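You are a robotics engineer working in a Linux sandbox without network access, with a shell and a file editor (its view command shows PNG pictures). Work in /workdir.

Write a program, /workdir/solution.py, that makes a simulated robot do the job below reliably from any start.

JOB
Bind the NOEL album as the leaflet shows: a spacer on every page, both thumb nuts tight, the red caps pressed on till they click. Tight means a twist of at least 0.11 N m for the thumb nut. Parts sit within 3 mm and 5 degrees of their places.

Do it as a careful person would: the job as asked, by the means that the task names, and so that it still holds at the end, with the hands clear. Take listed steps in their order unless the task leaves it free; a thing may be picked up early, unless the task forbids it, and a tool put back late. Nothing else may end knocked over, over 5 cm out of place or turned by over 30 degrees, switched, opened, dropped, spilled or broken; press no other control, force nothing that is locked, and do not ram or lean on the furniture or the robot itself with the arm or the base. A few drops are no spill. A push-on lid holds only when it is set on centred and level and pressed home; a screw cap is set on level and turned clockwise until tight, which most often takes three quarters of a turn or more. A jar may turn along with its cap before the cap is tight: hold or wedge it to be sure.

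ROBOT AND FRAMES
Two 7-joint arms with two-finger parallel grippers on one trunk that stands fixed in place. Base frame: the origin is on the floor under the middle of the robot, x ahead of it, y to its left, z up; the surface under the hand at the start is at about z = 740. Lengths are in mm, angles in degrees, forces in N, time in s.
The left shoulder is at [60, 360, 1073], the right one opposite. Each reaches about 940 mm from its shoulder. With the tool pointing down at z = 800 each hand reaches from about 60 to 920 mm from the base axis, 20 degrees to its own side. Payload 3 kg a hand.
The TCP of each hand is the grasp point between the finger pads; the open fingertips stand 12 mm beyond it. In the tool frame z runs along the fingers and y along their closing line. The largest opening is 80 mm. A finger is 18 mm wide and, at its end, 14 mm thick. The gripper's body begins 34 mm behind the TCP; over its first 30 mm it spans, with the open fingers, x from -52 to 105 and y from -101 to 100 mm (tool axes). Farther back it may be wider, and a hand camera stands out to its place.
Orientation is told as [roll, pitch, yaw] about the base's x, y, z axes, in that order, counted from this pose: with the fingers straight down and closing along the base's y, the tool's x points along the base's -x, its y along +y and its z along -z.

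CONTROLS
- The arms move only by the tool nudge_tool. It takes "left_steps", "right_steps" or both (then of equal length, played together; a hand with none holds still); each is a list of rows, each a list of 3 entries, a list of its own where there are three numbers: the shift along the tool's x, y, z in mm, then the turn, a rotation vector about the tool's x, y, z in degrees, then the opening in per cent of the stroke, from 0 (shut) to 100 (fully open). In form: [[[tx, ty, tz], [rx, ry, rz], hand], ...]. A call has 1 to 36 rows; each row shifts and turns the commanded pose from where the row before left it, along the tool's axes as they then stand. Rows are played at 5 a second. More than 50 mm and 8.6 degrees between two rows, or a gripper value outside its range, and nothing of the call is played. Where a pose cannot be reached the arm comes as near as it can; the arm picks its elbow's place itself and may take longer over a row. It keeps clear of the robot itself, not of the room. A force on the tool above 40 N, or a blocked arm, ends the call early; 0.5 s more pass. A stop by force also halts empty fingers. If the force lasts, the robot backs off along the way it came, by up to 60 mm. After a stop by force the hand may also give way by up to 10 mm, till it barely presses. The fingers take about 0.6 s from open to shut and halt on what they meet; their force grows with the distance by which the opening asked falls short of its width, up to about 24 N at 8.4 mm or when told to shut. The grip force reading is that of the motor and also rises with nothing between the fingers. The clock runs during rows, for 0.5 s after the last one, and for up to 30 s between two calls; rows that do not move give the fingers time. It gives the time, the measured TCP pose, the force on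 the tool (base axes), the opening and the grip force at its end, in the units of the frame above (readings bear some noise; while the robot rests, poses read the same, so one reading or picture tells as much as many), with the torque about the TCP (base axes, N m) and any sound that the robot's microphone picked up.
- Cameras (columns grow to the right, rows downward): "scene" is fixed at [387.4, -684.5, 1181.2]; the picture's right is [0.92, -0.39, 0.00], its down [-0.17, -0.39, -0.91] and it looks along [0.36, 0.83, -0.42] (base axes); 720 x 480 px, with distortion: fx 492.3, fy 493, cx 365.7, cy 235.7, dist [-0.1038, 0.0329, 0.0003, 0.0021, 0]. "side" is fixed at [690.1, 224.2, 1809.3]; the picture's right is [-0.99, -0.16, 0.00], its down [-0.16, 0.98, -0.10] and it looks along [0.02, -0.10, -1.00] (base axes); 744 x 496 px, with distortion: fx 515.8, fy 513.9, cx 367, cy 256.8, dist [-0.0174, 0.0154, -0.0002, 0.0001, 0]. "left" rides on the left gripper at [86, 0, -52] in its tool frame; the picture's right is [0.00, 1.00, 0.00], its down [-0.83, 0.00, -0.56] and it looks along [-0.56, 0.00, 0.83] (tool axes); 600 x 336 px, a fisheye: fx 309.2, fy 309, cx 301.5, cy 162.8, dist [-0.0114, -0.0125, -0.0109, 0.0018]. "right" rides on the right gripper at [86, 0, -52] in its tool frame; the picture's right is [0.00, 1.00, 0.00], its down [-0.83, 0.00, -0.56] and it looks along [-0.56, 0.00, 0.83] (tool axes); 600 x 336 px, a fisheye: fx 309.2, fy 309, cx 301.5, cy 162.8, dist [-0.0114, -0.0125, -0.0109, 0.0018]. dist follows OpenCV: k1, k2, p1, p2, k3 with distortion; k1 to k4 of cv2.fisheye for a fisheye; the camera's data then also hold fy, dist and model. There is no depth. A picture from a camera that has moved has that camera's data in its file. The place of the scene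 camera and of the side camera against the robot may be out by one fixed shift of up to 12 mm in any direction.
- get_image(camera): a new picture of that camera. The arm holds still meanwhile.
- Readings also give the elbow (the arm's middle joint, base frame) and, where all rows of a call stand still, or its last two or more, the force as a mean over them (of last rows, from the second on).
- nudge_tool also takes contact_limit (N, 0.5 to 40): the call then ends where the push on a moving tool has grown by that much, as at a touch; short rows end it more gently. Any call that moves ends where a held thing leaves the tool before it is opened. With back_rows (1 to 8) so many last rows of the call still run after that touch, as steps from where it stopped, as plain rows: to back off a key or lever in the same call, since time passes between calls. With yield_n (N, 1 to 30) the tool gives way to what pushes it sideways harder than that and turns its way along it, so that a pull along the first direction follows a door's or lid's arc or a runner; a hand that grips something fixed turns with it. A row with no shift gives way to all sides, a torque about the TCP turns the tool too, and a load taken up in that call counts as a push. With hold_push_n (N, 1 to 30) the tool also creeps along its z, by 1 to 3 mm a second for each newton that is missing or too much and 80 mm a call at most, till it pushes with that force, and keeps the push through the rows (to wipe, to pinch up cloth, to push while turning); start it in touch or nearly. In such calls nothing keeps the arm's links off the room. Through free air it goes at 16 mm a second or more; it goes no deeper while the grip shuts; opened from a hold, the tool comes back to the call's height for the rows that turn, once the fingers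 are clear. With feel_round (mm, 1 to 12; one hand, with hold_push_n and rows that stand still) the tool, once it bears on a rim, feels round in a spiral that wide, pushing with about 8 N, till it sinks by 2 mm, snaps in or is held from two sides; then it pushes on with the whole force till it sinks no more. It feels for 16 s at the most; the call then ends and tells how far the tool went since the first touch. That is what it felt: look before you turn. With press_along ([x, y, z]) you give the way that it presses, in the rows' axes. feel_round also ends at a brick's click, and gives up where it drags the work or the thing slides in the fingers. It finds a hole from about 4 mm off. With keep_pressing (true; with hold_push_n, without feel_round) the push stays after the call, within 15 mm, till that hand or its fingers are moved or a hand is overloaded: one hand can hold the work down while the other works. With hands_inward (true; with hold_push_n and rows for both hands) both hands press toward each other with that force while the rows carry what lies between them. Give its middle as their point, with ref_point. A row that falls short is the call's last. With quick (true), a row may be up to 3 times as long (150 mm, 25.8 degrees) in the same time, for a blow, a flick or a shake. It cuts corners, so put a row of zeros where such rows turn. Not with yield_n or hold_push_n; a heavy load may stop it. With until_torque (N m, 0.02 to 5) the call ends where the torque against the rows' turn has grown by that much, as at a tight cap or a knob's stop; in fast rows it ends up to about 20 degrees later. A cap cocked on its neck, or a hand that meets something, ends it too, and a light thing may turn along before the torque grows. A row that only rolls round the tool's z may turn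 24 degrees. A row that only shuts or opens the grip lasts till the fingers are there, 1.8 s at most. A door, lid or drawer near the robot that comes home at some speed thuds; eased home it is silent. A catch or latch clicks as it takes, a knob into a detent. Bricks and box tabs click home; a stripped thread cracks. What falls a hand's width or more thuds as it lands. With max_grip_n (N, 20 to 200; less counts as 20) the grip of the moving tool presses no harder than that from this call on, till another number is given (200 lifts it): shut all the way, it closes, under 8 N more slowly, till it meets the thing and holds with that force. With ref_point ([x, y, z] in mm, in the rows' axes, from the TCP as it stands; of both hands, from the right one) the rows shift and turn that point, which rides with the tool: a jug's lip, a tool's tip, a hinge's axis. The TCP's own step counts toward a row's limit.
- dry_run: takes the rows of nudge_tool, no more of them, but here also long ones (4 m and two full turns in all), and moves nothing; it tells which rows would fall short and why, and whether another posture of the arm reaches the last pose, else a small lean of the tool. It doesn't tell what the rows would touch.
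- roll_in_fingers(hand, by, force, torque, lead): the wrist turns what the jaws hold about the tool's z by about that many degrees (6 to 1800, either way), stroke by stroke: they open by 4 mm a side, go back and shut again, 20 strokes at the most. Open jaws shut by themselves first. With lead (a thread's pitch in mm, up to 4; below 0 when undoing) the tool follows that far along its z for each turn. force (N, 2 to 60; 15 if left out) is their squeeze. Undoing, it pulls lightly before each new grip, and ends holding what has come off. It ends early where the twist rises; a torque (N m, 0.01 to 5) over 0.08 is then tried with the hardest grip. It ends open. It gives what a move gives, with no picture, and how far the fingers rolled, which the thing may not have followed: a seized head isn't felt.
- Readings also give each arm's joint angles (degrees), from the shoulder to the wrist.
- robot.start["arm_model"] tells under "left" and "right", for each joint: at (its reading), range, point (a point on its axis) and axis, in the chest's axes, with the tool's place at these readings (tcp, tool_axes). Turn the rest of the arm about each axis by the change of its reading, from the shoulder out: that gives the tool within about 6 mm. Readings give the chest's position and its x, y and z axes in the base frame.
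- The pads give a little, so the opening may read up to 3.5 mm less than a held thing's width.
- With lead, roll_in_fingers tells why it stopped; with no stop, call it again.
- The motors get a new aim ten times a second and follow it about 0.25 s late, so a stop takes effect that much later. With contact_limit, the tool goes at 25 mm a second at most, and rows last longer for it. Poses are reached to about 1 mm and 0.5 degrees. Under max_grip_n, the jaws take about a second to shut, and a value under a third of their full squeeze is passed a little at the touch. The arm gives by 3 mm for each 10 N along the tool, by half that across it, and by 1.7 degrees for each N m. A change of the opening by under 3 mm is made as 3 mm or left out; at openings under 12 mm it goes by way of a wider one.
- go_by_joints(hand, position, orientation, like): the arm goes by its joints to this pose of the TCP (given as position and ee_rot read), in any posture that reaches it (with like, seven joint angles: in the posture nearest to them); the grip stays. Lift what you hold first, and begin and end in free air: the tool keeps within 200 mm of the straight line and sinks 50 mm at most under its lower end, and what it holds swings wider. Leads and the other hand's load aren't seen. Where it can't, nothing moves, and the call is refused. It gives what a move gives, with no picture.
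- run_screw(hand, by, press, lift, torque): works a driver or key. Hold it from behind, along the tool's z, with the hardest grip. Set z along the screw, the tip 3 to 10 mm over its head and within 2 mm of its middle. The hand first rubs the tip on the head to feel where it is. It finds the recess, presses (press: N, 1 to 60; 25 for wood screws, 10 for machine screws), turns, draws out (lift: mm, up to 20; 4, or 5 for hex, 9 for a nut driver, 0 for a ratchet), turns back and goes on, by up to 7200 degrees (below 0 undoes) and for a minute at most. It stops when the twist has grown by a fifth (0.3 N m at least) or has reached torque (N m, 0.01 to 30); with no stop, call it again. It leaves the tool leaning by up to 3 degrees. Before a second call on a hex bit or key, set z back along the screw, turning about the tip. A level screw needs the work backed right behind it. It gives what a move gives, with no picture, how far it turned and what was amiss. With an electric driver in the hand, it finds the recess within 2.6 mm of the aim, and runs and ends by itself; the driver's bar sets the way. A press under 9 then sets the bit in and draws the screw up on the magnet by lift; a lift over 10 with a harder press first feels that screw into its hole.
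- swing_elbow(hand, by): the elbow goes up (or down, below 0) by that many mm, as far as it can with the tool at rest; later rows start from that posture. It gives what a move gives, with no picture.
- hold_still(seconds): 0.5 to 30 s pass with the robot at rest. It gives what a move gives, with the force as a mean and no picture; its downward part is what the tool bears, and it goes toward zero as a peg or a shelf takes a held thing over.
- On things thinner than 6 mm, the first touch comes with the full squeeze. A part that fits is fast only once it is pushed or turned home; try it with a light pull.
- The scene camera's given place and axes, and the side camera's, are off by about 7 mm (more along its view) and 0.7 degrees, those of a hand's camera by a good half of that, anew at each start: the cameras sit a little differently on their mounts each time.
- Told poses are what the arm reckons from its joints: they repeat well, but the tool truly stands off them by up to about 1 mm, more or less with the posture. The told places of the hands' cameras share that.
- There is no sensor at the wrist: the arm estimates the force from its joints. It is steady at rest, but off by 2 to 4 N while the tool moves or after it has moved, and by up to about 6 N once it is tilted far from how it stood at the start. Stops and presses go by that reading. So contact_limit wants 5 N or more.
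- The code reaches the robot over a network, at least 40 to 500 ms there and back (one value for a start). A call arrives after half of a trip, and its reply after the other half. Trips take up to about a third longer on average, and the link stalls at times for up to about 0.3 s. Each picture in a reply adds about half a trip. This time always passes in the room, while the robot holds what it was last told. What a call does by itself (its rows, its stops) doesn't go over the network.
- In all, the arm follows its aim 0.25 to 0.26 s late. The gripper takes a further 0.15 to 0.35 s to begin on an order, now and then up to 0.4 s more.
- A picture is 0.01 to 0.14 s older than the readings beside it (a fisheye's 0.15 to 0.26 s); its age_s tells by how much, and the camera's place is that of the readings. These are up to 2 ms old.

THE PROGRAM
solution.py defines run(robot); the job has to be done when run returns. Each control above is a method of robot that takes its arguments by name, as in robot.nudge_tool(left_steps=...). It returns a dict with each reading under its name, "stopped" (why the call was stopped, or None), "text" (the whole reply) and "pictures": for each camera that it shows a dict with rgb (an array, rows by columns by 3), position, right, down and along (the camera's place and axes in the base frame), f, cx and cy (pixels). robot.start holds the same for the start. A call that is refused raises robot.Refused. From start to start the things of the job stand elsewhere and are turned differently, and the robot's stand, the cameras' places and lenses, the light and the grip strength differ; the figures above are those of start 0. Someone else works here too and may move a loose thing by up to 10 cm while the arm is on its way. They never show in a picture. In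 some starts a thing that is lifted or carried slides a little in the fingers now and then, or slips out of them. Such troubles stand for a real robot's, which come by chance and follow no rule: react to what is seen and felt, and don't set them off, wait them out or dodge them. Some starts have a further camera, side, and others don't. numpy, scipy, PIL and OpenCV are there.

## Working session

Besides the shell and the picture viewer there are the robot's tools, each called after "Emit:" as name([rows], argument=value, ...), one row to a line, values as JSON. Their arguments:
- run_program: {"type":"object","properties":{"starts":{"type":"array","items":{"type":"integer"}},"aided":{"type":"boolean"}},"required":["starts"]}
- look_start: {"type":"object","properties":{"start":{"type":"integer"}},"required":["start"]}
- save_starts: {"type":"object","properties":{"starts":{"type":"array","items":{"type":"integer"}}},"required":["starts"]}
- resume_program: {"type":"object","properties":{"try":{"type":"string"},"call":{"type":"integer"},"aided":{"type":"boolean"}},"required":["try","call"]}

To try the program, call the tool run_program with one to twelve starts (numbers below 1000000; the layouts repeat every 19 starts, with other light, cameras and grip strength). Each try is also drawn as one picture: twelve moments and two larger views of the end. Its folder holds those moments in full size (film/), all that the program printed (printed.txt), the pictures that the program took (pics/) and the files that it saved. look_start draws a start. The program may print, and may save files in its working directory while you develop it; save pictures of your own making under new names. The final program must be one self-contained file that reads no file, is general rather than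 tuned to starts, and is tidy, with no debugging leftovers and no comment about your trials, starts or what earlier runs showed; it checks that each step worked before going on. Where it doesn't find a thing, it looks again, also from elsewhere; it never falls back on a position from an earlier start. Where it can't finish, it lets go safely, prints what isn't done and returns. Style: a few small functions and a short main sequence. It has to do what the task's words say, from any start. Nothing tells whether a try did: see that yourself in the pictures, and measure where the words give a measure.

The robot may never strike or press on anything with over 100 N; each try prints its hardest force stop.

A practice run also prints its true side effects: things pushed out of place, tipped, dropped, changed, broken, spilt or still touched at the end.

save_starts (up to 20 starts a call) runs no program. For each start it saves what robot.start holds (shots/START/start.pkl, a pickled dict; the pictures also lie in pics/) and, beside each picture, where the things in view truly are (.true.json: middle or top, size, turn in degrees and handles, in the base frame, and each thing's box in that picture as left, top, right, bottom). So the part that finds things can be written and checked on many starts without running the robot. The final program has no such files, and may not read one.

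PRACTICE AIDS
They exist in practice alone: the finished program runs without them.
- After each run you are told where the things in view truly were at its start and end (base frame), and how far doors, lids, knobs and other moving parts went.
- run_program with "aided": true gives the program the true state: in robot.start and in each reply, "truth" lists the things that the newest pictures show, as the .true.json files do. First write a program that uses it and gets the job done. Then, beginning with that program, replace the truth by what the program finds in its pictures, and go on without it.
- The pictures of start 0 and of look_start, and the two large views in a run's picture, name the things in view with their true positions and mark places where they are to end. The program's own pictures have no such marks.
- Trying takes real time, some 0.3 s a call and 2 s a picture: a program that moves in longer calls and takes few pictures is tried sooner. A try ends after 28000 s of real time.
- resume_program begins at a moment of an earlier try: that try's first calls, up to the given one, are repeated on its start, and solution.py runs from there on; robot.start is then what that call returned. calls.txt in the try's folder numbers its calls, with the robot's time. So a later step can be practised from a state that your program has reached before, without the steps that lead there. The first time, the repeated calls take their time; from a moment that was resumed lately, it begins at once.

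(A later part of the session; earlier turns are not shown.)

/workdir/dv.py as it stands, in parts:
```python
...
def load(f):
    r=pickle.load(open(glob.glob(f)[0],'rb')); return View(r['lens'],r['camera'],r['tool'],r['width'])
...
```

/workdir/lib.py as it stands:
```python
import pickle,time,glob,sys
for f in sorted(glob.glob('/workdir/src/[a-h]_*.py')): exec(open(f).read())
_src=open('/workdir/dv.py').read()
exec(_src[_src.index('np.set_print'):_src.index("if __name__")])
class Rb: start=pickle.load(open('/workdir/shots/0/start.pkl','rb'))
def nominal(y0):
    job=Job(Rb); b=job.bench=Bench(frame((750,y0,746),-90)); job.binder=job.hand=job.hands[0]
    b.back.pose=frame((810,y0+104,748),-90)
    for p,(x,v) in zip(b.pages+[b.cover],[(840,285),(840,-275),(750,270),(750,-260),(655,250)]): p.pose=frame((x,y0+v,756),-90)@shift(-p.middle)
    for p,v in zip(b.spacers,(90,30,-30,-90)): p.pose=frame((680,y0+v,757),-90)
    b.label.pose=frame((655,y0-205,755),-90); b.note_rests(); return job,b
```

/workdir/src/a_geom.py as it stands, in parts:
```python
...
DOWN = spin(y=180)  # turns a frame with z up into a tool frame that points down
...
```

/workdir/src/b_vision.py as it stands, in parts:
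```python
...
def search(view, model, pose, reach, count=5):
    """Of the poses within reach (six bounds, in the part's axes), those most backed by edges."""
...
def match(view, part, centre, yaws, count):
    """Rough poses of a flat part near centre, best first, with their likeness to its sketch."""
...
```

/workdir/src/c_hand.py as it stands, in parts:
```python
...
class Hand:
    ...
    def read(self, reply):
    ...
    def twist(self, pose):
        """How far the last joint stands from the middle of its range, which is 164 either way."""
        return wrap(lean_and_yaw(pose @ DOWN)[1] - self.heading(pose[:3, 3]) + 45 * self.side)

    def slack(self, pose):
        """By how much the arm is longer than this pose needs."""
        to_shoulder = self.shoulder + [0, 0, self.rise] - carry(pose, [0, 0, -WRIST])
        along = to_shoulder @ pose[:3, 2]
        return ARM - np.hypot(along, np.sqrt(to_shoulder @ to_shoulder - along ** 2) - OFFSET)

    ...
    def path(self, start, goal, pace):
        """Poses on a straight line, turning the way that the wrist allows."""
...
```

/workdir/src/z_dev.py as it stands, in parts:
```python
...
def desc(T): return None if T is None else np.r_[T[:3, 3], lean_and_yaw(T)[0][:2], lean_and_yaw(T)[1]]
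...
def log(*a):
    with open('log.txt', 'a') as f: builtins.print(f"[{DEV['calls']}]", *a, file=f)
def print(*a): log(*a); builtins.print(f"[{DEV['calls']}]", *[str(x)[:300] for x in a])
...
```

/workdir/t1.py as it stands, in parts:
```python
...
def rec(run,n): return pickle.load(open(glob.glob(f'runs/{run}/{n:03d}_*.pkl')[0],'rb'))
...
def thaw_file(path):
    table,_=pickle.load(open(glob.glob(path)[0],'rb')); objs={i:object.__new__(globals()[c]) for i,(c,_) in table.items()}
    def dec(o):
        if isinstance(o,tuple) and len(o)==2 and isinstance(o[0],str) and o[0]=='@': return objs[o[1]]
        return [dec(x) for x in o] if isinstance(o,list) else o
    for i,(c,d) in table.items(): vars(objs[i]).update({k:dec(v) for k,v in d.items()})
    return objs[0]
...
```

```bash
cd /workdir; cat src/d_bench.py; ls runs/026_start76 | head; sed -n 250,265p runs/026_start76/calls.txt | cut -c1-400
```

```text
# ------------------------------------------------------------------ the bench

def box_corners(pose, box, margin):
    x0, x1, y0, y1, top = box
    return carry(pose, [(x0 - margin, y0 - margin, top), (x1 + margin, y0 - margin, top),
                        (x1 + margin, y1 + margin, top), (x0 - margin, y1 + margin, top)])


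def covers_of(part, margin):
    """Level polygons that cover a part from above."""
    if isinstance(part, Flat):
        return [box_corners(part.pose, box, margin) for box in part.boxes()]
    radius, rise = (np.hypot(part.radius, part.height / 2), part.radius) if part.tilt == 90 else (part.radius, part.height / 2)
    return [ring(part.centre, radius + margin, part.centre[2] + rise, 16)[:, :3]]


def relief(polygons):
    """A function that tells the height of the highest polygon, or of the table, at any points."""
    heights, corner = np.full((900, 2000), TABLE_TOP, np.float32), np.array([300, -1000])
    for polygon in sorted(polygons, key=lambda p: p[:, 2].max()):
        cells = np.round(16 * (polygon[:, :2] - corner))[:, ::-1].astype(np.int32)
        cv2.fillConvexPoly(heights, cells, polygon[:, 2].max(), shift=4)

    def height(points):
        cells = np.clip(np.round(points[..., :2] - corner).astype(int), 0, np.subtract(heights.shape, 1))
        return heights[cells[..., 0], cells[..., 1]]
    return height


def zone(parts, margin):
    """A function that tells which points lie on or beside any of the parts."""
    height = relief([polygon for part in parts for polygon in covers_of(part, margin)])
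    return lambda points: height(points) > TABLE_TOP


class Bench:
    """What is known about the things on the table."""

    def __init__(self, pose):
        self.board = Flat("board", (-420, 420), 150, 6, BLUE, corner=0.1, holes=(), pose=pose)
        self.back, self.pages, self.spacers, self.cover, self.label = make_kit()
        self.flats = [self.back, *self.pages, self.cover, *self.spacers, self.label]
        self.nuts = [Knob("thumb nut", 8.5, 12, ((0, 0.14), (0.05, 0.32))) for _ in range(2)]
        self.caps = [Knob("cap", 7, 9, ((0.65, 3), (0.65, 3))) for _ in range(2)]
        self.knobs = self.nuts + self.caps
        self.bound, self.rests, self.row = [self.back], [], []
        self.bumps = []  # where the fingers met something

    def known(self, without=()):
        return [part for part in self.flats + self.knobs + self.rests if part.pose is not None and part not in without]

    def ground(self, without=(), margin=1.5):
        """The relief of the bench. A loose spacer or the back cover stands out more, lest it be gripped with a page on it."""
        polygons = covers_of(self.board, 2 * margin)
        for part in self.bumps + self.known(without):
            guard = 3 if part in self.spacers and part not in self.bound else 0.8 * (part is self.back)
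            polygons += [polygon + [0, 0, guard * (margin > 0)] for polygon in covers_of(part, margin)]
        return relief(polygons)

    def inside(self, points):
        """How far points lie within the board's edge."""
        return (np.divide(BOARD_SIZE, 2) - np.abs(carry(inv(self.board.pose), points)[..., :2])).min(-1)

    def floors(self, point):
        """The heights at which a nut or cap near a point may stand."""
        ground = self.ground(self.knobs, 0)
        heights, counts = np.unique(ground(np.vstack([ring(point, radius, 0, 12) for radius in (3, 6, 9, 12)])).round(), return_counts=True)
        return heights[counts > 5]

    def note_rests(self):
        """The board has pegs, and rests that stay behind when the flat parts are taken."""
        self.rests = [Flat("peg", (-2, 2), 2, 4, BLUE, pose=self.board.pose @ shift(x, y, 4)) for x, y in PEGS]
        for part in self.flats[1:]:
            if part.pose is not None and part.pose[2, 3] > BOARD_TOP + REST:
                middle, length = frame((*part.centre[:2], BOARD_TOP + REST), yaw_of(part.pose)), np.ptp(part.ends)
                if length > 90:
                    self.rests += [Flat("rest", (-4, 4), 20, REST, BLUE, pose=middle @ shift(3.5 + way * length)) for way in (-0.316, 0.316)]
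                else:
                    x, y = (6, 13) if part in self.spacers else (20, 6)
                    self.rests.append(Flat("rest", (-x, x), y, REST, BLUE, pose=middle))
                    self.row += self.rests[-1:] * (part in self.spacers)

    def note_bump(self, tool, opening):
        """Something stands under one of the fingertips."""
        for side in (-1, 1):
            self.bumps.append(Flat("bump", (-6, 6), 5, 1, DARK, pose=tool @ shift(0, side * (opening / 2 + 7), FINGER)))

    def resting(self, part, pose):
        """The pose that a flat part takes when it falls straight down from a pose."""
        middle = levelled(pose @ shift(part.middle))
        local = np.array(list(itertools.product(np.arange(*part.ends, 2.0) - part.middle, np.arange(1 - part.half, part.half, 2.0))))
        heights = self.ground([part], 0)(carry(middle, np.c_[local, 0 * local[:, 0]]))
        z, along, across = optimize.linprog([1, 0, 0], -np.c_[np.ones(len(local)), local], -heights, bounds=[(0, None)] + [(-0.5, 0.5)] * 2).x
        tilt = spin(*np.degrees(np.arctan([across, -along])))
        return frame((*middle[:2, 3], z), yaw_of(pose)) @ tilt @ shift(-part.middle, 0, part.thick)

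    def fit_flat(self, view, part, rough):
        """Refine a rough pose from above, trying also how the part would lie on what is there."""
        pose, agreed = fit(view, edges_of(part), rough, (4, 4, 0, 0, 0, 3), (4, 4, 3, 0.3, 0.3, 3))
        results = [(levelled(pose), agreed)]
        if self.rests:
            pixel = view.project(carry(rough, [part.middle, 0, 0]))
            for _ in range(2):
                rough = self.resting(part, rough)
                centre = carry(rough, [part.middle, 0, 0])
                rough = shift(*view.onto(pixel, centre[2]) - centre) @ rough
            results.append(fit(view, edges_of(part), rough, (9, 5, 0, 0, 0, 3), (5, 5, 3, 3, 2, 3)))
        return max(results, key=lambda result: result[1])

    def find_flats(self, views, wanted, yaws=range(0, 180, 5)):
        """Give the wanted flat parts their poses from pictures taken from above."""
        found = []
        for part, view in itertools.product({part.name: part for part in wanted}.values(), views):
            count = 2 + sum(part.name == other.name for other in self.flats)
            centre = view.onto([view.lens["cx"], view.lens["cy"]], BOARD_TOP + part.thick + REST * (part is not self.back))
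            for likeness, rough in match(view, part, centre, yaws, count):
                if likeness > 0.35 and self.near(carry(rough, [part.middle, 0, 0])):
                    pose, agreed = self.fit_flat(view, part, rough)
                    found.append((likeness + agreed - norm(view.eye(pose @ shift(part.middle))[:2]) / 1500, part.name, pose))
        for score, name, pose in sorted(found, key=lambda f: -f[0]):
            part = next((part for part in wanted if part.name == name and part.pose is None), None)
            if part and score > 0.85 and not self.taken(part, pose):
                part.pose = pose

    def near(self, point):
        """Whether a point lies on the board or on the table beside it, short of the leaflet."""
        x, y, _ = carry(inv(self.board.pose), point)
        return abs(x) < self.board.ends[1] + 110 and -self.board.half - 45 < y < self.board.half + 12

    def taken(self, part, pose):
        """Whether a known part lies at that pose. One that fell may lie on others."""
        others = self.known(self.knobs + self.rests)
        if part.fallen:
            return any(norm((other.pose - pose)[:2, 3]) < 12 for other in others if part in self.spacers and other not in self.bound)
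        middle_line = carry(pose, [(x, 0, 0) for x in np.linspace(part.ends[0] + 6, part.ends[1] - 6, 12)])
        return zone(others, 0)(middle_line).mean() > 0.3

    def knob_spots(self, views, knob):
        """Where pictures from above suggest that a nut or cap stands, likeliest first, with the likelihood."""
        found, disc = [], np.argwhere(norm(np.indices((11, 11)) - 5, axis=0) < 5.5) - 5
        ground, taken = self.ground(self.knobs, 0), zone([other for other in self.knobs if other.pose is not None], 6)
        for view in views:
            image, valid, points = view.plan(frame(view.onto([view.lens["cx"], view.lens["cy"]], BOARD_TOP + 8)), (260, 300), 1.0)
            bare = view.without((part.pose, part.extent) for part in self.known())
            score = roundness(image) * ndimage.minimum_filter(valid, 13, mode="constant")
            for cell in np.argwhere((score == ndimage.maximum_filter(score, 13)) & (score > 0.35)):
                point = points[tuple(cell)]
                pixel = view.project(point[None])
                for _ in range(2):
                    point = view.onto(pixel[0], ground(point) + 8)
                slant = norm(point[:2] - view.camera[:2, 3]) / (view.camera[2, 3] - point[2])
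                doubt = 1.5 * knob.discord(image[tuple((cell + disc).T)]) + 0.1 * slant ** 2 + 0.3 * (not bare.sees(pixel)[0])
                if self.near(point) and not taken(point):
                    found.append((score[tuple(cell)] - doubt, point - [0, 0, 8]))
        spots = []
        for likelihood, point in sorted(found, key=lambda f: -f[0]):
            if all(norm(point[:2] - other[:2]) > 13 for _, other in spots):
                spots.append((likelihood, point))
        return spots

    def move_album(self, motion):
        for part in self.bound:
            part.pose = motion @ part.pose

    def move_board(self, pose):
        """Note that the board has slid, and the loose things on it too."""
        motion = frame((*pose[:2, 3], BOARD_TOP), yaw_of(pose)) @ inv(self.board.pose)
        for part in [part for part in self.known(self.bound) if self.inside(part.centre) > 0] + [self.board]:
            part.pose = motion @ part.pose

    def busy(self, without):
        """A function that tells which points the fingers or a flat part may yet need."""
        loose = [part for part in self.flats if part.pose is not None and part not in self.bound + without]
        beside, lane = zone(loose + [self.back], 34), zone(self.row, 56 if set(loose) & set(self.pages) else 0)
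        return lambda points: beside(points) | lane(points)

    def free_spots(self, part):
        """Points of the board with room for the fingers all round, those in easy reach of both hands first."""
        points = carry(self.board.pose, [(x, y, 0) for x in range(-390, 391, 15) for y in range(-120, 121, 15)])
        points = points[~zone(self.known([part]), 26)(points) & ~self.busy([part])(points)]
        return sorted(points, key=lambda point: point[0] + 0.7 * abs(point[1]))
001_survey.pkl
002_survey.pkl
009_overview.pkl
010_overview.pkl
017_overview.pkl
018_overview.pkl
019_find_posts.pkl
020_close_up.pkl
021_close_up.pkl
022_close_up.pkl
250 382.9 s nudge_tool
251 383.0 s get_image
252 383.9 s nudge_tool
253 385.1 s nudge_tool
254 386.3 s nudge_tool
255 388.2 s nudge_tool
256 388.3 s get_image
257 392.8 s nudge_tool
258 393.8 s nudge_tool
259 394.6 s nudge_tool
260 395.8 s nudge_tool
261 396.6 s nudge_tool
262 397.8 s nudge_tool
263 398.6 s nudge_tool
264 399.7 s nudge_tool
265 400.5 s nudge_tool
```

```bash
cd /workdir; cat src/z_dev.py; cat build.sh; cat t1.py; cat t33.py; cat states.py
```

```text
# ---- development harness
import pickle, time, traceback, sys
np.set_printoptions(precision=2, suppress=True, linewidth=200)
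DEV = dict(n=0, calls=0, t0=time.time(), job=None)
def desc(T): return None if T is None else np.r_[T[:3, 3], lean_and_yaw(T)[0][:2], lean_and_yaw(T)[1]]
import builtins
def log(*a):
    with open('log.txt', 'a') as f: builtins.print(f"[{DEV['calls']}]", *a, file=f)
def print(*a): log(*a); builtins.print(f"[{DEV['calls']}]", *[str(x)[:300] for x in a])
class Proxy:
    def __init__(s, robot): s._r = robot; s.start = robot.start; s.Refused = robot.Refused
    def __getattr__(s, name):
        f = getattr(s._r, name)
        def call(**k):
            r = f(**k); DEV['calls'] += 1; DEV['time'] = r.get('time', DEV.get('time'))
            if r.get('truth'): DEV.setdefault('truth', []).append((DEV['calls'], name, r['truth']))
            if r.get('stopped'): log('  stop', str(r['stopped'])[:110])
            for line in r['text'].splitlines():
                if any(w in line.lower() for w in ('sound', 'click', 'thud', 'crack', 'heard')): log('  SOUND', line[:150])
            return r
        return call
_look = Hand.look
def look(h):
    v = _look(h); DEV['n'] += 1; who = sys._getframe(1).f_code.co_name
    if who == 'look_from': who = sys._getframe(2).f_code.co_name
    job = DEV['job']
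    if who != 'calibrate' or 0:
        pickle.dump(dict(lens=v.lens, camera=v.camera, tool=v.tool, width=h.width, held=job and job.held, load=job and job.load and job.load.name,
                         poses=job and job.bench and [(p.name, p.pose) for p in job.bench.flats + job.bench.knobs + [job.bench.board]]), open(f"{DEV['n']:03d}_{who}.pkl", 'wb'))
    return v
Hand.look = look
_fit = fit
def fit(view, model, pose, reach, doubt):
    r = _fit(view, model, pose, reach, doubt); who = sys._getframe(1).f_code.co_name
    if who not in ('find_flats', 'fit_flat', 'measure_knob', 'measure_pinned', '<listcomp>', '<genexpr>') and not DEV.get('quiet'): log(f"  #{DEV['n']} {who}", six_of(inv(pose) @ r[0]), round(r[1], 2))
    return r
_trace = trace
def trace(view, part, pose, *a):
    r = _trace(view, part, pose, *a); log(f"  #{DEV['n']} trace", six_of(inv(pose) @ r[0])[[0, 1, 2, 5]], round(float(r[1]), 2)); return r
def freeze(job):
    def enc(o):
        if isinstance(o, (Job, Bench, Hand, Flat, Knob)):
            if id(o) not in ids:
                ids[id(o)] = len(ids); table[ids[id(o)]] = (type(o).__name__, {k: enc(v) for k, v in vars(o).items() if k not in ('robot', 'reply')})
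            return ('@', ids[id(o)])
        if isinstance(o, list): return [enc(x) for x in o]
        return o
    ids, table = {}, {}
    enc(job); pickle.dump((table, DEV['n']), open(f"state_{DEV['calls']}.pkl", 'wb'))
def thaw(robot):
    import base64, zlib
    states = pickle.loads(zlib.decompress(base64.b64decode(STATES)))
    miss = lambda st: min(norm(carry(d['pose'], CAMERA) - (robot.start['pictures'][d['name']]['position'] if d['name'] in robot.start['pictures'] else 9999)) if 'left_position' not in robot.start else norm(d['pose'][:3, 3] - robot.start[d['name'] + '_position']) + abs(st[2] - robot.start['time']) for c, d in st[1][0].values() if c == 'Hand')
    path, (table, DEV['n']), _ = min(states, key=miss); DEV['calls'] = int(path.split('_')[-1][:-4]); log('thaw', path, list(robot.start)[:5])
    objs = {i: object.__new__(globals()[c]) for i, (c, _) in table.items()}
    def dec(o):
        if isinstance(o, tuple) and len(o) == 2 and isinstance(o[0], str) and o[0] == '@': return objs[o[1]]
        if isinstance(o, list): return [dec(x) for x in o]
        return o
    for i, (c, d) in table.items():
        vars(objs[i]).update({k: dec(v) for k, v in d.items()})
        if c in ('Job', 'Hand'): objs[i].robot = robot
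        if c == 'Hand': vars(objs[i]).setdefault('bias', np.zeros(3)); vars(objs[i]).setdefault('clicks', 0)
        if c == 'Bench': vars(objs[i]).setdefault('bumps', [])
    DEV['job'] = objs[0]
    return objs[0]
_mk = measure_knob
def measure_knob(view, knob, rough, bench):
    r = _mk(view, knob, rough, bench); log(f"  #{DEV['n']} knob", knob.name, desc(r), 'was', rough[:3, 3]); return r
def traced(name, state=False):
    f = getattr(Job, name)
    def g(job, *a, **k):
        DEV['job'] = job
        if state: freeze(job)
        log(name, *[x.name for x in a if hasattr(x, 'name')], *([job.hand.name] if job.hand else []), f"t={DEV.get('time')} real={time.time() - DEV['t0']:.0f}" if state else '')
        return f(job, *a, **k)
    setattr(Job, name, g)
for _n in ('survey', 'stack', 'screw', 'press', 'label', 'finish'):
    if hasattr(Job, _n): traced(_n, True)
def _wrap(cls, name, show):
    f = getattr(cls, name)
    def g(o, *a, **k):
        r = f(o, *a, **k); log('  ' + name, *show(o, r, *a)); return r
    setattr(cls, name, g)
_wrap(Hand, 'screw', lambda h, r, axis, angle: (angle, 'stall', r and r[:18], 'F', h.force))
_wrap(Hand, 'push', lambda h, r, f: (h.pose[:3, 3], 'F', h.force, 'clicks', h.clicks))
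_wrap(Job, 'gauge', lambda j, r, k, spot, *a: (round(r, 2), 'off', six_of(inv(j.bench.cover.pose @ frame(spot)) @ k.pose)[:2]))
_wrap(Job, 'set_on', lambda j, r, *a: (six_of(inv(j.bench.cover.pose @ frame(a[1][:3, 3])) @ j.hand.pose @ j.held)[:3],))
_wrap(Job, 'touch', lambda j, r, *a: (round(r, 2),))
_wrap(Job, 'follow_board', lambda j, r: (desc(j.bench.board.pose),))
_play = Hand.play
def pushlog(h, poses, **o):
    r = _play(h, poses, **o)
    if sys._getframe(1).f_code.co_name == 'push': log('    pushing', h.pose[:3, 3], h.force)
    return r
Hand.play = pushlog
_locate = Job.locate
def locate(job, part, near=None):
    lost = part.pose is None; _locate(job, part, near)
    if lost: log('  located', part.name, desc(part.pose), 'near', near)
Job.locate = locate
DROP = dict(p=0.0, left=0)
_go = Job.go
def go(job, goal):
    h = job.hand
    if job.load is None or DROP['left'] <= 0 or RNG.random() > DROP['p'] * (2.5 if isinstance(job.load, Knob) or job.load.name in ('label', 'front cover') else 1): return _go(job, goal)
    DROP['left'] -= 1; play = h.play
    def broken(poses, **o):
        poses = [h.pose] + list(poses); k = int(RNG.integers(1, len(poses)))
        sixes = [six_of(inv(a) @ b).round(3).tolist() for a, b in zip(poses, poses[1:])][:k + 1][:36]
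        h.read(h.robot.nudge_tool(**{h.name + '_steps': [[s[:3], s[3:], 0 if i < k - 1 else min(100, (job.girth + 6) / 0.8)] for i, s in enumerate(sixes)]}))
        del h.play; h.grip(min(80, job.girth + 8)); h.grip(0); log('  INJECTED DROP', job.load.name, 'row', k, 'of', len(poses), desc(h.pose @ job.held))
        raise Trouble('injected drop')
    h.play = broken
    _go(job, goal)
Job.go = go
for _n in ('pick', 'put', 'thread', 'recover', 'tap', 'drag'):
    if hasattr(Job, _n): traced(_n)
_run = run
def run(robot):
    global RNG
    RNG = np.random.default_rng(int(abs(robot.start.get('left_position', [1, 1])[1]) * 1000))
    try:
        (globals().get('experiment') or _run)(Proxy(robot))
    except Exception:
        log(traceback.format_exc()); builtins.print(traceback.format_exc()[-400:])
    if DEV['job']: freeze(DEV['job'])
    if DEV.get('truth'): pickle.dump(DEV['truth'], open('truth.pkl', 'wb'))
    log('END', DEV.get('time'), round(time.time() - DEV['t0']))
#!/bin/bash
# build.sh [dev|final] [extra files]
cd /workdir; m=$1; shift
if [ "$m" = final ]; then cat src/[a-h]_*.py > solution.py; else cat src/[a-h]_*.py src/z_dev.py "$@" > solution.py; fi
python3 -c "exec(compile(open('solution.py').read(),'solution.py','exec'))" && wc -l solution.py
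exec(open('lib.py').read())
def rec(run,n): return pickle.load(open(glob.glob(f'runs/{run}/{n:03d}_*.pkl')[0],'rb'))
def vw(r): return View(r['lens'],r['camera'],r['tool'],r['width'])
nut,_,cap,_=Bench(np.eye(4)).knobs; back,pages,spacers,cover,label=make_kit()
def thaw_file(path):
    table,_=pickle.load(open(glob.glob(path)[0],'rb')); objs={i:object.__new__(globals()[c]) for i,(c,_) in table.items()}
    def dec(o):
        if isinstance(o,tuple) and len(o)==2 and isinstance(o[0],str) and o[0]=='@': return objs[o[1]]
        return [dec(x) for x in o] if isinstance(o,list) else o
    for i,(c,d) in table.items(): vars(objs[i]).update({k:dec(v) for k,v in d.items()})
    return objs[0]
def last(run): return thaw_file(sorted(glob.glob(f'runs/{run}/state_*.pkl'),key=lambda f:int(f.split('_')[-1][:-4]))[-1])
exec(open('/workdir/t1.py').read()); DBG=True
def state_before(run,n):
    best=None
    for f in glob.glob(f'runs/{run}/state_*.pkl'):
        k=pickle.load(open(f,'rb'))[1]
        if k<=n and (best is None or k>best[0]): best=(k,f)
    job=thaw_file(best[1]); b=job.bench
    for p,(k,P) in zip(b.flats+b.knobs+[b.board],rec(run,n)['poses']): p.pose=P
    return job,b
if __name__=='__main__':
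  for run,n in (('025_start51',156),('025_start68',175),('025_start68',74),('025_start68',83)):
    job,b=state_before(run,n); part=[p for p in b.flats if p.pose is None][0]; part.fallen=True; t=time.time()
    b.find_flats([vw(rec(run,n)),vw(rec(run,n+1))],[part]); print('=>',run,part.name,part.pose is not None and desc(part.pose),time.time()-t)
# states.py run_dir:call ...  -> src/y_states.py
exec(open('/workdir/t1.py').read())
import zlib,base64
out=[]
for a in sys.argv[1:]:
    run,call=a.split(':'); path=f'runs/{run}/state_{call}.pkl'; st=pickle.load(open(path,'rb'))
    t=[float(l.split()[1]) for l in open(f'runs/{run}/calls.txt') if l.split()[0]==call][0]
    for c,d in st[0].values():
        if c=='Flat' and d['name']=='front cover' and d.get('pattern') is None:
            R=[pickle.load(open(f,'rb')) for f in sorted(glob.glob(f'runs/{run}/[0-9]*.pkl'))]
            i=[k for k,r in enumerate(R) if r['load']=='front cover']
            if i:
                r=R[i[0]-1]; v=vw(r); P,_=fit(v,edges_of(cover),dict(r['poses'])['front cover'],(6,6,0,0,0,3),(5,5,2,.5,.5,3)); d['pattern']=tints(v,cover,P)
    out.append((path,st,t))
open('src/y_states.py','w').write('STATES=%r\n'%base64.b64encode(zlib.compress(pickle.dumps(out))))
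```

```bash
cd /workdir; cat > t40.py <<'E'
exec(open('/workdir/t1.py').read())
for run in ('026_start76','026_start78'):
    fs=sorted(glob.glob(f'runs/{run}/state_*.pkl'),key=lambda f:int(f.split('_')[-1][:-4]))
    print([f.split('/')[-1] for f in fs][-14:])
    for f in fs[-12:]:
        job=thaw_file(f); 
        print(f.split('/')[-1],[(h.name,desc(h.pose).round(0).tolist(),round(h.slack(h.pose)),round(h.twist(h.pose))) for h in job.hands])
    print([(k.name,desc(k.pose).round(0).tolist()) for k in job.bench.knobs])
E
python3 t40.py; ls runs/026_start76 | grep -v pkl; head -c 1500 runs/026_start76/printed.txt
```

```text
['state_0.pkl', 'state_45.pkl', 'state_65.pkl', 'state_88.pkl', 'state_124.pkl', 'state_141.pkl', 'state_159.pkl', 'state_182.pkl', 'state_218.pkl', 'state_235.pkl', 'state_256.pkl', 'state_277.pkl']
state_0.pkl [('left', [521.0, 284.0, 1052.0, -0.0, 0.0, 180.0], 297, 54), ('right', [526.0, -132.0, 1027.0, -0.0, 180.0, 0.0], 260, -71)]
state_45.pkl [('left', [560.0, 420.0, 898.0, 90.0, 155.0, -30.0], 303, 8), ('right', [722.0, -5.0, 801.0, -120.0, -134.0, -132.0], 52, -25)]
state_65.pkl [('left', [811.0, 193.0, 797.0, -117.0, -136.0, 9.0], 32, -33), ('right', [560.0, -420.0, 902.0, 129.0, 125.0, -122.0], 303, -8)]
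state_88.pkl [('left', [812.0, 238.0, 800.0, -175.0, 39.0, -115.0], 42, -36), ('right', [560.0, -420.0, 902.0, 129.0, 125.0, -122.0], 303, -8)]
state_124.pkl [('left', [812.0, 185.0, 801.0, 180.0, -2.0, -91.0], 32, -33), ('right', [560.0, -420.0, 900.0, -79.0, -161.0, -83.0], 302, -8)]
state_141.pkl [('left', [812.0, 237.0, 806.0, -178.0, -23.0, -75.0], 42, -37), ('right', [560.0, -420.0, 900.0, -79.0, -161.0, -83.0], 302, -8)]
state_159.pkl [('left', [812.0, 192.0, 807.0, -161.0, -79.0, -37.0], 32, -33), ('right', [560.0, -420.0, 900.0, -79.0, -161.0, -83.0], 302, -8)]
state_182.pkl [('left', [812.0, 238.0, 813.0, -174.0, 44.0, -118.0], 44, -36), ('right', [560.0, -420.0, 900.0, -79.0, -161.0, -83.0], 302, -8)]
state_218.pkl [('left', [811.0, 189.0, 811.0, -45.0, -173.0, 62.0], 30, -33), ('right', [560.0, -420.0, 900.0, -79.0, -161.0, -83.0], 302, -8)]
state_235.pkl [('left', [812.0, 238.0, 820.0, -177.0, -17.0, -79.0], 42, -36), ('right', [560.0, -420.0, 900.0, -79.0, -161.0, -83.0], 302, -8)]
state_256.pkl [('left', [811.0, 191.0, 820.0, -57.0, -171.0, 53.0], 34, -32), ('right', [560.0, -420.0, 900.0, -79.0, -161.0, -83.0], 302, -8)]
state_277.pkl [('left', [584.0, -267.0, 808.0, 43.0, 159.0, -12.0], 28, 76), ('right', [560.0, -420.0, 900.0, -79.0, -161.0, -83.0], 302, -8)]
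[('thumb nut', [578.0, -289.0, 740.0, 0.0, -0.0, -0.0]), ('thumb nut', [693.0, -302.0, 749.0, -80.0, -41.0, 117.0]), ('cap', [575.0, -187.0, 740.0, -0.0, 0.0, 0.0]), ('cap', [724.0, -4.0, 746.0, -0.0, 0.0, 0.0])]
['state_0.pkl', 'state_45.pkl', 'state_64.pkl', 'state_93.pkl', 'state_124.pkl', 'state_141.pkl', 'state_158.pkl', 'state_175.pkl', 'state_207.pkl', 'state_228.pkl', 'state_247.pkl', 'state_282.pkl']
state_0.pkl [('left', [534.0, 299.0, 1062.0, -0.0, 0.0, 180.0], 283, 52), ('right', [475.0, -215.0, 1039.0, -0.0, 0.0, 180.0], 328, -64)]
state_45.pkl [('left', [559.0, 421.0, 900.0, 156.0, -90.0, 150.0], 303, 8), ('right', [657.0, -176.0, 802.0, 113.0, 140.0, -115.0], 180, -25)]
state_64.pkl [('left', [810.0, 193.0, 798.0, 176.0, -9.0, -96.0], 37, -32), ('right', [560.0, -420.0, 900.0, -119.0, -134.0, -113.0], 301, -8)]
state_93.pkl [('left', [809.0, 239.0, 803.0, -164.0, -73.0, -42.0], 43, -36), ('right', [560.0, -420.0, 900.0, -119.0, -134.0, -113.0], 301, -8)]
state_124.pkl [('left', [811.0, 186.0, 802.0, 49.0, 172.0, 58.0], 36, -32), ('right', [559.0, -420.0, 898.0, -173.0, 46.0, 120.0], 303, -8)]
state_141.pkl [('left', [812.0, 237.0, 807.0, -170.0, -58.0, -53.0], 42, -35), ('right', [559.0, -420.0, 898.0, -173.0, 46.0, 120.0], 303, -8)]
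state_158.pkl [('left', [811.0, 189.0, 807.0, -48.0, -172.0, 58.0], 29, -32), ('right', [559.0, -420.0, 898.0, -173.0, 46.0, 120.0], 303, -8)]
state_175.pkl [('left', [811.0, 236.0, 813.0, -155.0, 90.0, -150.0], 45, -36), ('right', [559.0, -420.0, 898.0, -173.0, 46.0, 120.0], 303, -8)]
state_207.pkl [('left', [811.0, 191.0, 813.0, -127.0, 127.0, 180.0], 37, -32), ('right', [559.0, -420.0, 898.0, -173.0, 46.0, 120.0], 303, -8)]
state_228.pkl [('left', [811.0, 236.0, 819.0, -177.0, -29.0, -71.0], 44, -36), ('right', [559.0, -420.0, 898.0, -173.0, 46.0, 120.0], 303, -8)]
state_247.pkl [('left', [811.0, 190.0, 820.0, 180.0, 1.0, -90.0], 36, -32), ('right', [559.0, -420.0, 898.0, -173.0, 46.0, 120.0], 303, -8)]
state_282.pkl [('left', [585.0, -265.0, 804.0, 2.0, 164.0, -2.0], 21, 95), ('right', [559.0, -420.0, 898.0, -173.0, 46.0, 120.0], 303, -8)]
[('thumb nut', [587.0, -265.0, 740.0, 0.0, 0.0, -0.0]), ('thumb nut', [595.0, -309.0, 740.0, -0.0, -0.0, -0.0]), ('cap', [713.0, -251.0, 746.0, -0.0, 0.0, 0.0]), ('cap', [655.0, -178.0, 746.0, -0.0, 0.0, 0.0])]
calls.txt
film
film.png
log.txt
pics
printed.txt
solution.py
[257] Mishap: the left hand fell short of its goal
[259] Mishap: the left hand fell short of its goal
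[261] Mishap: the left hand fell short of its goal
[263] Mishap: the left hand fell short of its goal
[265] Mishap: the left hand fell short of its goal
[267] Mishap: the left hand fell short of its goal
[269] Mishap: the left hand fell short of its goal
[271] Mishap: the left hand fell short of its goal
[273] Mishap: the left hand fell short of its goal
[275] Mishap: the left hand fell short of its goal
[277] Not done: thumb nut, thumb nut, label, cap, cap
```

```bash
cd /workdir; ls runs/026_start76/film; ls -d runs/*_start{0,2,19,21,38,40,57,59}; diff <(sed -n '/def park/,+5p' src_bak_020/c_hand.py) <(sed -n '/def park/,+5p' src/c_hand.py); for r in runs/02[0-5]_start{0,2,38,40,57}; do [ -f $r/log.txt ] && { echo $r; grep -A6 -m1 "screw thumb" $r/log.txt | cut -c1-150; }; done
```

```text
00_0s.png
01_25s.png
02_43s.png
03_82s.png
04_105s.png
05_131s.png
06_157s.png
07_197s.png
08_232s.png
09_290s.png
10_342s.png
11_410s.png
runs/002_start0
runs/003_start0
runs/004_start0
runs/005_start0
runs/006_start0
runs/007_start0
runs/009_start0
runs/015_start0
runs/015_start2
runs/016_start0
runs/016_start2
runs/022_start38
runs/022_start40
runs/025_start40
runs/025_start57
runs/022_start38
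[344] screw thumb nut left t=576.3 real=817
[347]   #102 knob thumb nut [ 689.43 -291.56  748.39   79.23   42.68  -61.69] was [ 689.37 -291.82  748.57]
[347] pick thumb nut right 
[351]   #103 measure_held [ 0.12  0.11 -0.   -0.    0.   -0.  ] 0.81
[352] put right 
[354]   #104 measure_held [-0.15  0.03 -0.   -0.   -0.    0.  ] 0.89
[359]   #105 knob thumb nut [628.67   3.01 754.52  77.93  45.02 -59.98] was [628.25   3.47 754.5 ]
runs/022_start40
runs/025_start40
[322] screw thumb nut left t=559.1 real=882
[325]   #96 knob thumb nut [ 595.81 -309.65  739.93    0.     -0.      0.  ] was [ 595.57 -309.59  739.93]
[325] pick thumb nut right 
[329]   #97 measure_held [ 0.26  0.18  0.    0.   -0.   -0.  ] 0.75
[330] put right 
[332]   #98 measure_held [-0.16 -0.04  0.    0.   -0.   -0.  ] 0.81
[338]   #99 knob thumb nut [626.66  -1.08 746.37  -0.    -0.    -0.  ] was [628.74  -0.94 746.  ]
runs/025_start57
[258] screw thumb nut left t=460.7 real=701
[261]   #80 knob thumb nut [ 688.   -291.56  748.51   80.53   40.19  -63.48] was [ 688.13 -291.68  748.58]
[261] pick thumb nut right 
[265]   #81 measure_held [ 1.4   0.03 -0.   -0.    0.   -0.  ] 0.65
[266] put right 
[268]   #82 measure_held [-0.14  0.    0.   -0.   -0.    0.  ] 0.84
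[274]   #83 knob thumb nut [624.62   4.74 746.31  -0.    -0.   -59.96] was [629.6    0.74 746.  ]ls: cannot access 'runs/*_start19': No such file or directory
ls: cannot access 'runs/*_start21': No such file or directory
ls: cannot access 'runs/*_start59': No such file or directory
```

View /workdir/runs/026_start76/film.png

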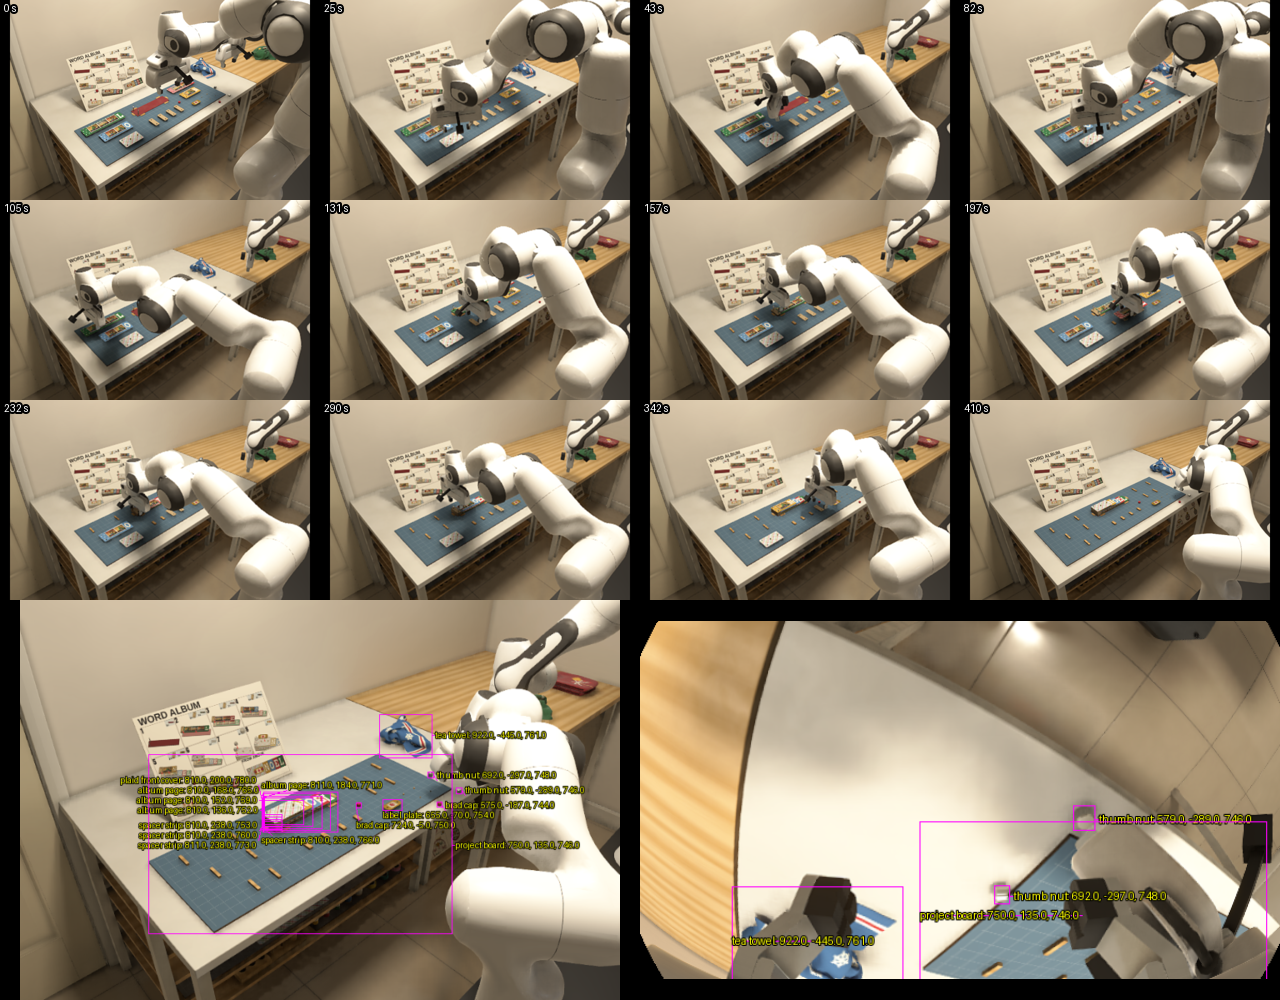

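```bash
cd /workdir; cat > t41.py <<'E'
exec(open('/workdir/t1.py').read())
out=[]
for d in sorted(glob.glob('runs/02[0-6]_start*')):
    for f in sorted(glob.glob(d+'/[0-9]*.pkl')):
        if 'inspect' not in f: continue
        r=pickle.load(open(f,'rb')); p=r['tool'][:3,3]
        if abs(p[1])>130:
            out.append((d[5:],f.split('/')[-1][:3],p,r['camera'][:3,3]))
import re
for d in sorted(glob.glob('runs/02[0-6]_start*')):
    if not os.path.exists(d+'/log.txt'): continue
    L=open(d+'/log.txt').read().splitlines(); n=None
    for l in L:
        m=re.search(r'#(\d+) ',l)
        if m: n=int(m.group(1))
        m=re.match(r'\[\d+\] pick (.*) (left|right)',l)
        if m:
            for dd,k,p,c in out:
                if dd==d[5:] and int(k)==n and p[1]*(1 if m.group(2)=='left' else -1)<-150: print(dd,m.group(1),m.group(2),p.round(0),c.round(0))
E
python3 -c "import os;exec(open('t41.py').read())" | tail -40
```

```text
020_start20 label left [ 654. -170.  792.] [653. -84. 835.]
020_start23 label left [ 652. -178.  791.] [653. -86. 834.]
020_start25 label left [ 656. -173.  791.] [652. -89. 831.]
020_start26 label left [ 652. -174.  791.] [652. -82. 832.]
020_start28 label left [ 650. -170.  790.] [646. -84. 840.]
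020_start34 label left [ 650. -167.  790.] [646. -86. 844.]
020_start36 label left [ 654. -174.  793.] [657. -78. 843.]
021_start20 label left [ 656. -170.  793.] [655. -84. 837.]
021_start27 label left [ 658. -169.  794.] [658. -81. 832.]
021_start28 label left [ 654. -175.  793.] [651. -85. 835.]
021_start29 thumb nut left [ 571. -240.  783.] [ 492. -238.  836.]
021_start29 cap left [ 612. -190.  790.] [ 532. -189.  843.]
021_start31 label left [ 653. -168.  792.] [654. -74. 838.]
022_start38 thumb nut left [ 580. -287.  787.] [ 510. -215.  826.]
022_start38 cap left [ 577. -187.  785.] [ 487. -185.  844.]
022_start49 label left [ 651. -169.  793.] [649. -81. 836.]
022_start51 cap right [627. 199. 792.] [535. 198. 838.]
022_start52 thumb nut left [ 630. -186.  790.] [ 546. -183.  837.]
022_start54 cap left [ 691. -152.  791.] [ 596. -151.  820.]
025_start39 label left [ 654. -170.  790.] [654. -77. 834.]
025_start39 label left [ 654. -168.  792.] [654. -76. 836.]
025_start51 label left [ 657. -167.  794.] [656. -76. 832.]
025_start54 label left [ 653. -167.  792.] [654. -76. 833.]
025_start57 thumb nut left [ 578. -288.  792.] [ 507. -217.  828.]
025_start68 label left [ 651. -167.  792.] [646. -84. 843.]
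025_start71 cap left [ 576. -280.  786.] [ 485. -257.  810.]
026_start77 label left [ 653. -169.  795.] [649. -84. 833.]
026_start78 thumb nut left [ 585. -265.  786.] [ 486. -260.  812.]
026_start80 label left [ 654. -170.  791.] [652. -83. 825.]
026_start81 label left [ 645. -215.  792.] [ 549. -215.  821.]
026_start81 cap left [ 691. -194.  791.] [ 643. -110.  818.]
026_start82 label left [ 655. -171.  793.] [653. -78. 833.]
026_start83 label left [ 653. -166.  793.] [660. -87. 839.]
026_start84 label left [ 651. -169.  792.] [650. -83. 832.]
026_start85 label left [ 655. -169.  792.] [658. -74. 840.]
026_start86 thumb nut left [ 574. -241.  786.] [ 488. -239.  838.]
026_start86 cap left [ 612. -189.  789.] [ 526. -188.  841.]
026_start87 label left [ 657. -170.  794.] [658. -79. 844.]
```

```bash
cd /workdir; awk -F'[][]' '$2>=600 && $2<=700' runs/026_start81/log.txt | cut -c1-200; cat runs/026_start81/printed.txt | cut -c1-400
```

```text
[602]   #147 trace [ 0.02 -0.21  0.   -0.7 ] 0.64
[602]   gauge -0.17 off [-0.27  0.53]
[607]   screw 165.0 stall None F [-2.   1.   2.8]
[611]   #149 trace [0.66 0.17 0.   0.  ] 0.68
[611]   gauge -0.34 off [-0.34  0.54]
[615]   screw 157.5 stall None F [3.9 1.5 2.1]
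[619]   #151 trace [ 1.01 -0.41  0.   -0.  ] 0.68
[619]   gauge -0.16 off [-0.12  0.71]
[623]   stop stopped in row 3 (left hand): the torque grew by the amount asked; the commanded pose is now the measured one
[623]   screw 157.5 stall stopped in row 3 ( F [-0.8 -0.3  1.6]
[627]   #152 follow_board [-4.92 -5.83 -0.23  0.01 -0.02  0.54] 0.97
[627]   follow_board [744.45  -9.55 746.     0.     0.   -89.35]
[627] label left t=1207.1 real=2078
[629]   #153 measure_flat [ 0.05 -0.64 -0.14  0.17  0.01 -0.45] 0.88
[629] pick label left 
[634]   #154 measure_held [-0.13  0.77 -0.65  0.08 -0.05 -0.06] 0.92
[634] put left 
[636]   #155 measure_held [-0.   -0.01 -0.   -0.07 -0.09 -0.03] 0.9
[641]   #156 measure_flat [-0.05  0.02 -0.13  0.   -0.01  0.16] 0.86
[641] pick label left 
[645]   stop stopped in row 2 (left hand): the force on the tool passed its limit at 112 N (the readings are from after the
[645] Mishap: stopped in row 2 (left hand): the force on the tool passed its limit at 112 N (the readings are from after the stop); the commanded pose is now the measured one
[645] recover left 
[649]   #157 follow_board [-0.5  -0.12 -0.33  0.01 -0.03  0.03] 0.95
[649]   follow_board [744.33  -9.05 746.     0.     0.   -89.32]
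[656]   #160 measure_flat [-0.75  2.74 -2.74 -0.17  0.08 -0.12] 0.83
[656]   #160 measure_flat [-0.03  1.66  1.94  4.85 -1.06  0.48] 0.85
[656]   #160 measure_flat [-0.14  2.03  1.92 -2.28 -0.86  0.47] 0.85
[656]   #160 measure_flat [-0.25  2.45  1.87 -9.65 -0.6   0.39] 0.85
[656]   #160 measure_flat [-0.3   2.76 -3.38  5.26 -0.5   0.16] 0.85
[656]   #160 measure_flat [-0.44  2.42 -3.42 -1.96 -0.23  0.05] 0.85
[656]   #160 measure_flat [-0.52  2.03 -3.56 -9.43 -0.15  0.02] 0.85
[656]   #160 measure_flat [-0.52  3.81 -8.81  5.68 -0.04 -0.08] 0.84
[656]   #160 measure_flat [-0.61  2.65 -9.03 -1.72  0.   -0.02] 0.84
[656]   #160 measure_flat [-0.68  1.45 -9.18 -9.13  0.04 -0.03] 0.84
[656]   #160 measure_flat [ 0.5  -0.51 -0.54 -0.44 -0.57  0.39] 0.85
[656]   located label [ 673.35 -100.66  755.02    0.09    0.32   89.96] near [ 674.86 -100.92  767.28]
[656] label right t=1276.1 real=2151
[659]   #161 measure_flat [ 0.61  2.19  0.03  0.03 -0.03  0.13] 0.86
[661]   #162 measure_flat [-0.14 -0.17 -0.16  0.02 -0.02  0.02] 0.86
[661] pick label left 
[666]   #163 measure_held [ 0.35 -0.06 -0.08  0.05 -0.29  0.04] 0.87
[666] thread label front cover left 
[668]   #164 measure_held [ 0.34 -0.1  -0.17 -0.02 -0.01  0.04] 0.82
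[668]   #164 trace [-0.72  0.35  0.    0.4 ] 0.72
[671]   #165 measure_held [-0.    0.   -0.   -0.02 -0.16 -0.  ] 0.77
[675]   #166 measure_seated [-0.98  0.   -6.85 -0.02  0.58 -0.15] 0.77
[675] press cap left t=1307.7 real=2189
[678]   #167 knob cap [ 733.86 -402.05  745.66   -0.      0.      0.79] was [ 736.4  -401.77  745.7 ]
[678] pick cap right 
[682]   #168 measure_held [ 0.23  0.03 -0.   -0.    0.    0.  ] 0.72
[683] put right 
[685]   #169 measure_held [ 0.08  0.1  -0.    0.    0.    0.  ] 0.63
[691]   #170 knob cap [626.35   3.47 745.6    0.     0.     0.79] was [624.16   4.52 746.  ]
[691] pick cap left 
[695]   #171 measure_held [ 0.56  0.37 -0.    0.    0.    0.  ] 0.72
[698]   #172 measure_held [-0.2  -0.04 -0.    0.    0.    0.  ] 0.68
[698]   #172 trace [-0.43 -0.06  0.    0.  ] 0.53
[700]   #173 measure_held [-0.19 -0.04 -0.    0.    0.    0.  ] 0.64
[97] Mishap: stopped in row 4 (right hand): the held thing left the tool; the commanded pose is now the measured one
[645] Mishap: stopped in row 2 (left hand): the force on the tool passed its limit at 112 N (the readings are from after the stop); the commanded pose is now the measured one
[782] The album is bound.
```

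```bash
cd /workdir; sed -n 626,648p runs/026_start81/calls.txt | tr '\n' ';'; cat > t42.py <<'E'
exec(open('/workdir/t1.py').read())
run='026_start81'
for n in range(153,158):
    r=rec(run,n); print(n, desc(r['tool']@DOWN), r['width'], r['load'], desc(dict(r['poses'])['label']))
job=thaw_file(f'runs/{run}/state_627.pkl')
for p in job.bench.rests: print(p.name, p.ends,p.half, desc(p.pose))
ims=[rec(run,n)['lens']['rgb'] for n in (153,155,156,160)]
cv2.imwrite('v/a.png',np.vstack([np.hstack(ims[:2]),np.hstack(ims[2:])])[...,::-1])
E
python3 t42.py
```

```text
626 1207.1 s nudge_tool;627 1207.3 s get_image;628 1214.2 s nudge_tool;629 1214.4 s get_image;630 1215.7 s nudge_tool;631 1218.0 s nudge_tool;632 1220.0 s nudge_tool;633 1221.6 s nudge_tool;634 1221.8 s get_image;635 1224.4 s nudge_tool;636 1224.6 s get_image;637 1227.1 s nudge_tool;638 1228.2 s nudge_tool;639 1230.5 s nudge_tool;640 1234.7 s nudge_tool;641 1235.0 s get_image;642 1236.5 s nudge_tool;643 1238.8 s nudge_tool;644 1240.1 s nudge_tool;645 1241.3 s nudge_tool;646 1242.6 s nudge_tool;647 1244.7 s nudge_tool;648 1249.8 s nudge_tool;153 [ 645.35 -214.83  792.22    0.47  -15.09    1.03] 70.0 None [ 651.46 -215.26  755.34    0.      0.    -88.88]
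154 [ 645.89 -215.51  784.27    0.27  -15.6     1.  ] 57.0 label [ 650.82 -215.33  755.21    0.01   -0.17  -89.33]
155 [ 669.91 -100.1   776.39    0.28  -15.2    -0.06] 57.0 label [ 650.82 -215.33  755.21    0.01   -0.17  -89.33]
156 [675.36 -99.22 796.08   0.2    0.1  -90.1 ] 40.0 None [ 674.93 -100.31  755.      0.      0.    -90.02]Traceback (most recent call last):
  File "/workdir/t42.py", line 4, in <module>
    r=rec(run,n); print(n, desc(r['tool']@DOWN), r['width'], r['load'], desc(dict(r['poses'])['label']))
                                                                        ~~~~^^^^^^^^^^^^^^^^^^^^^^^^^^^
  File "<string>", line 10, in desc
TypeError: 'NoneType' object is not subscriptable
```

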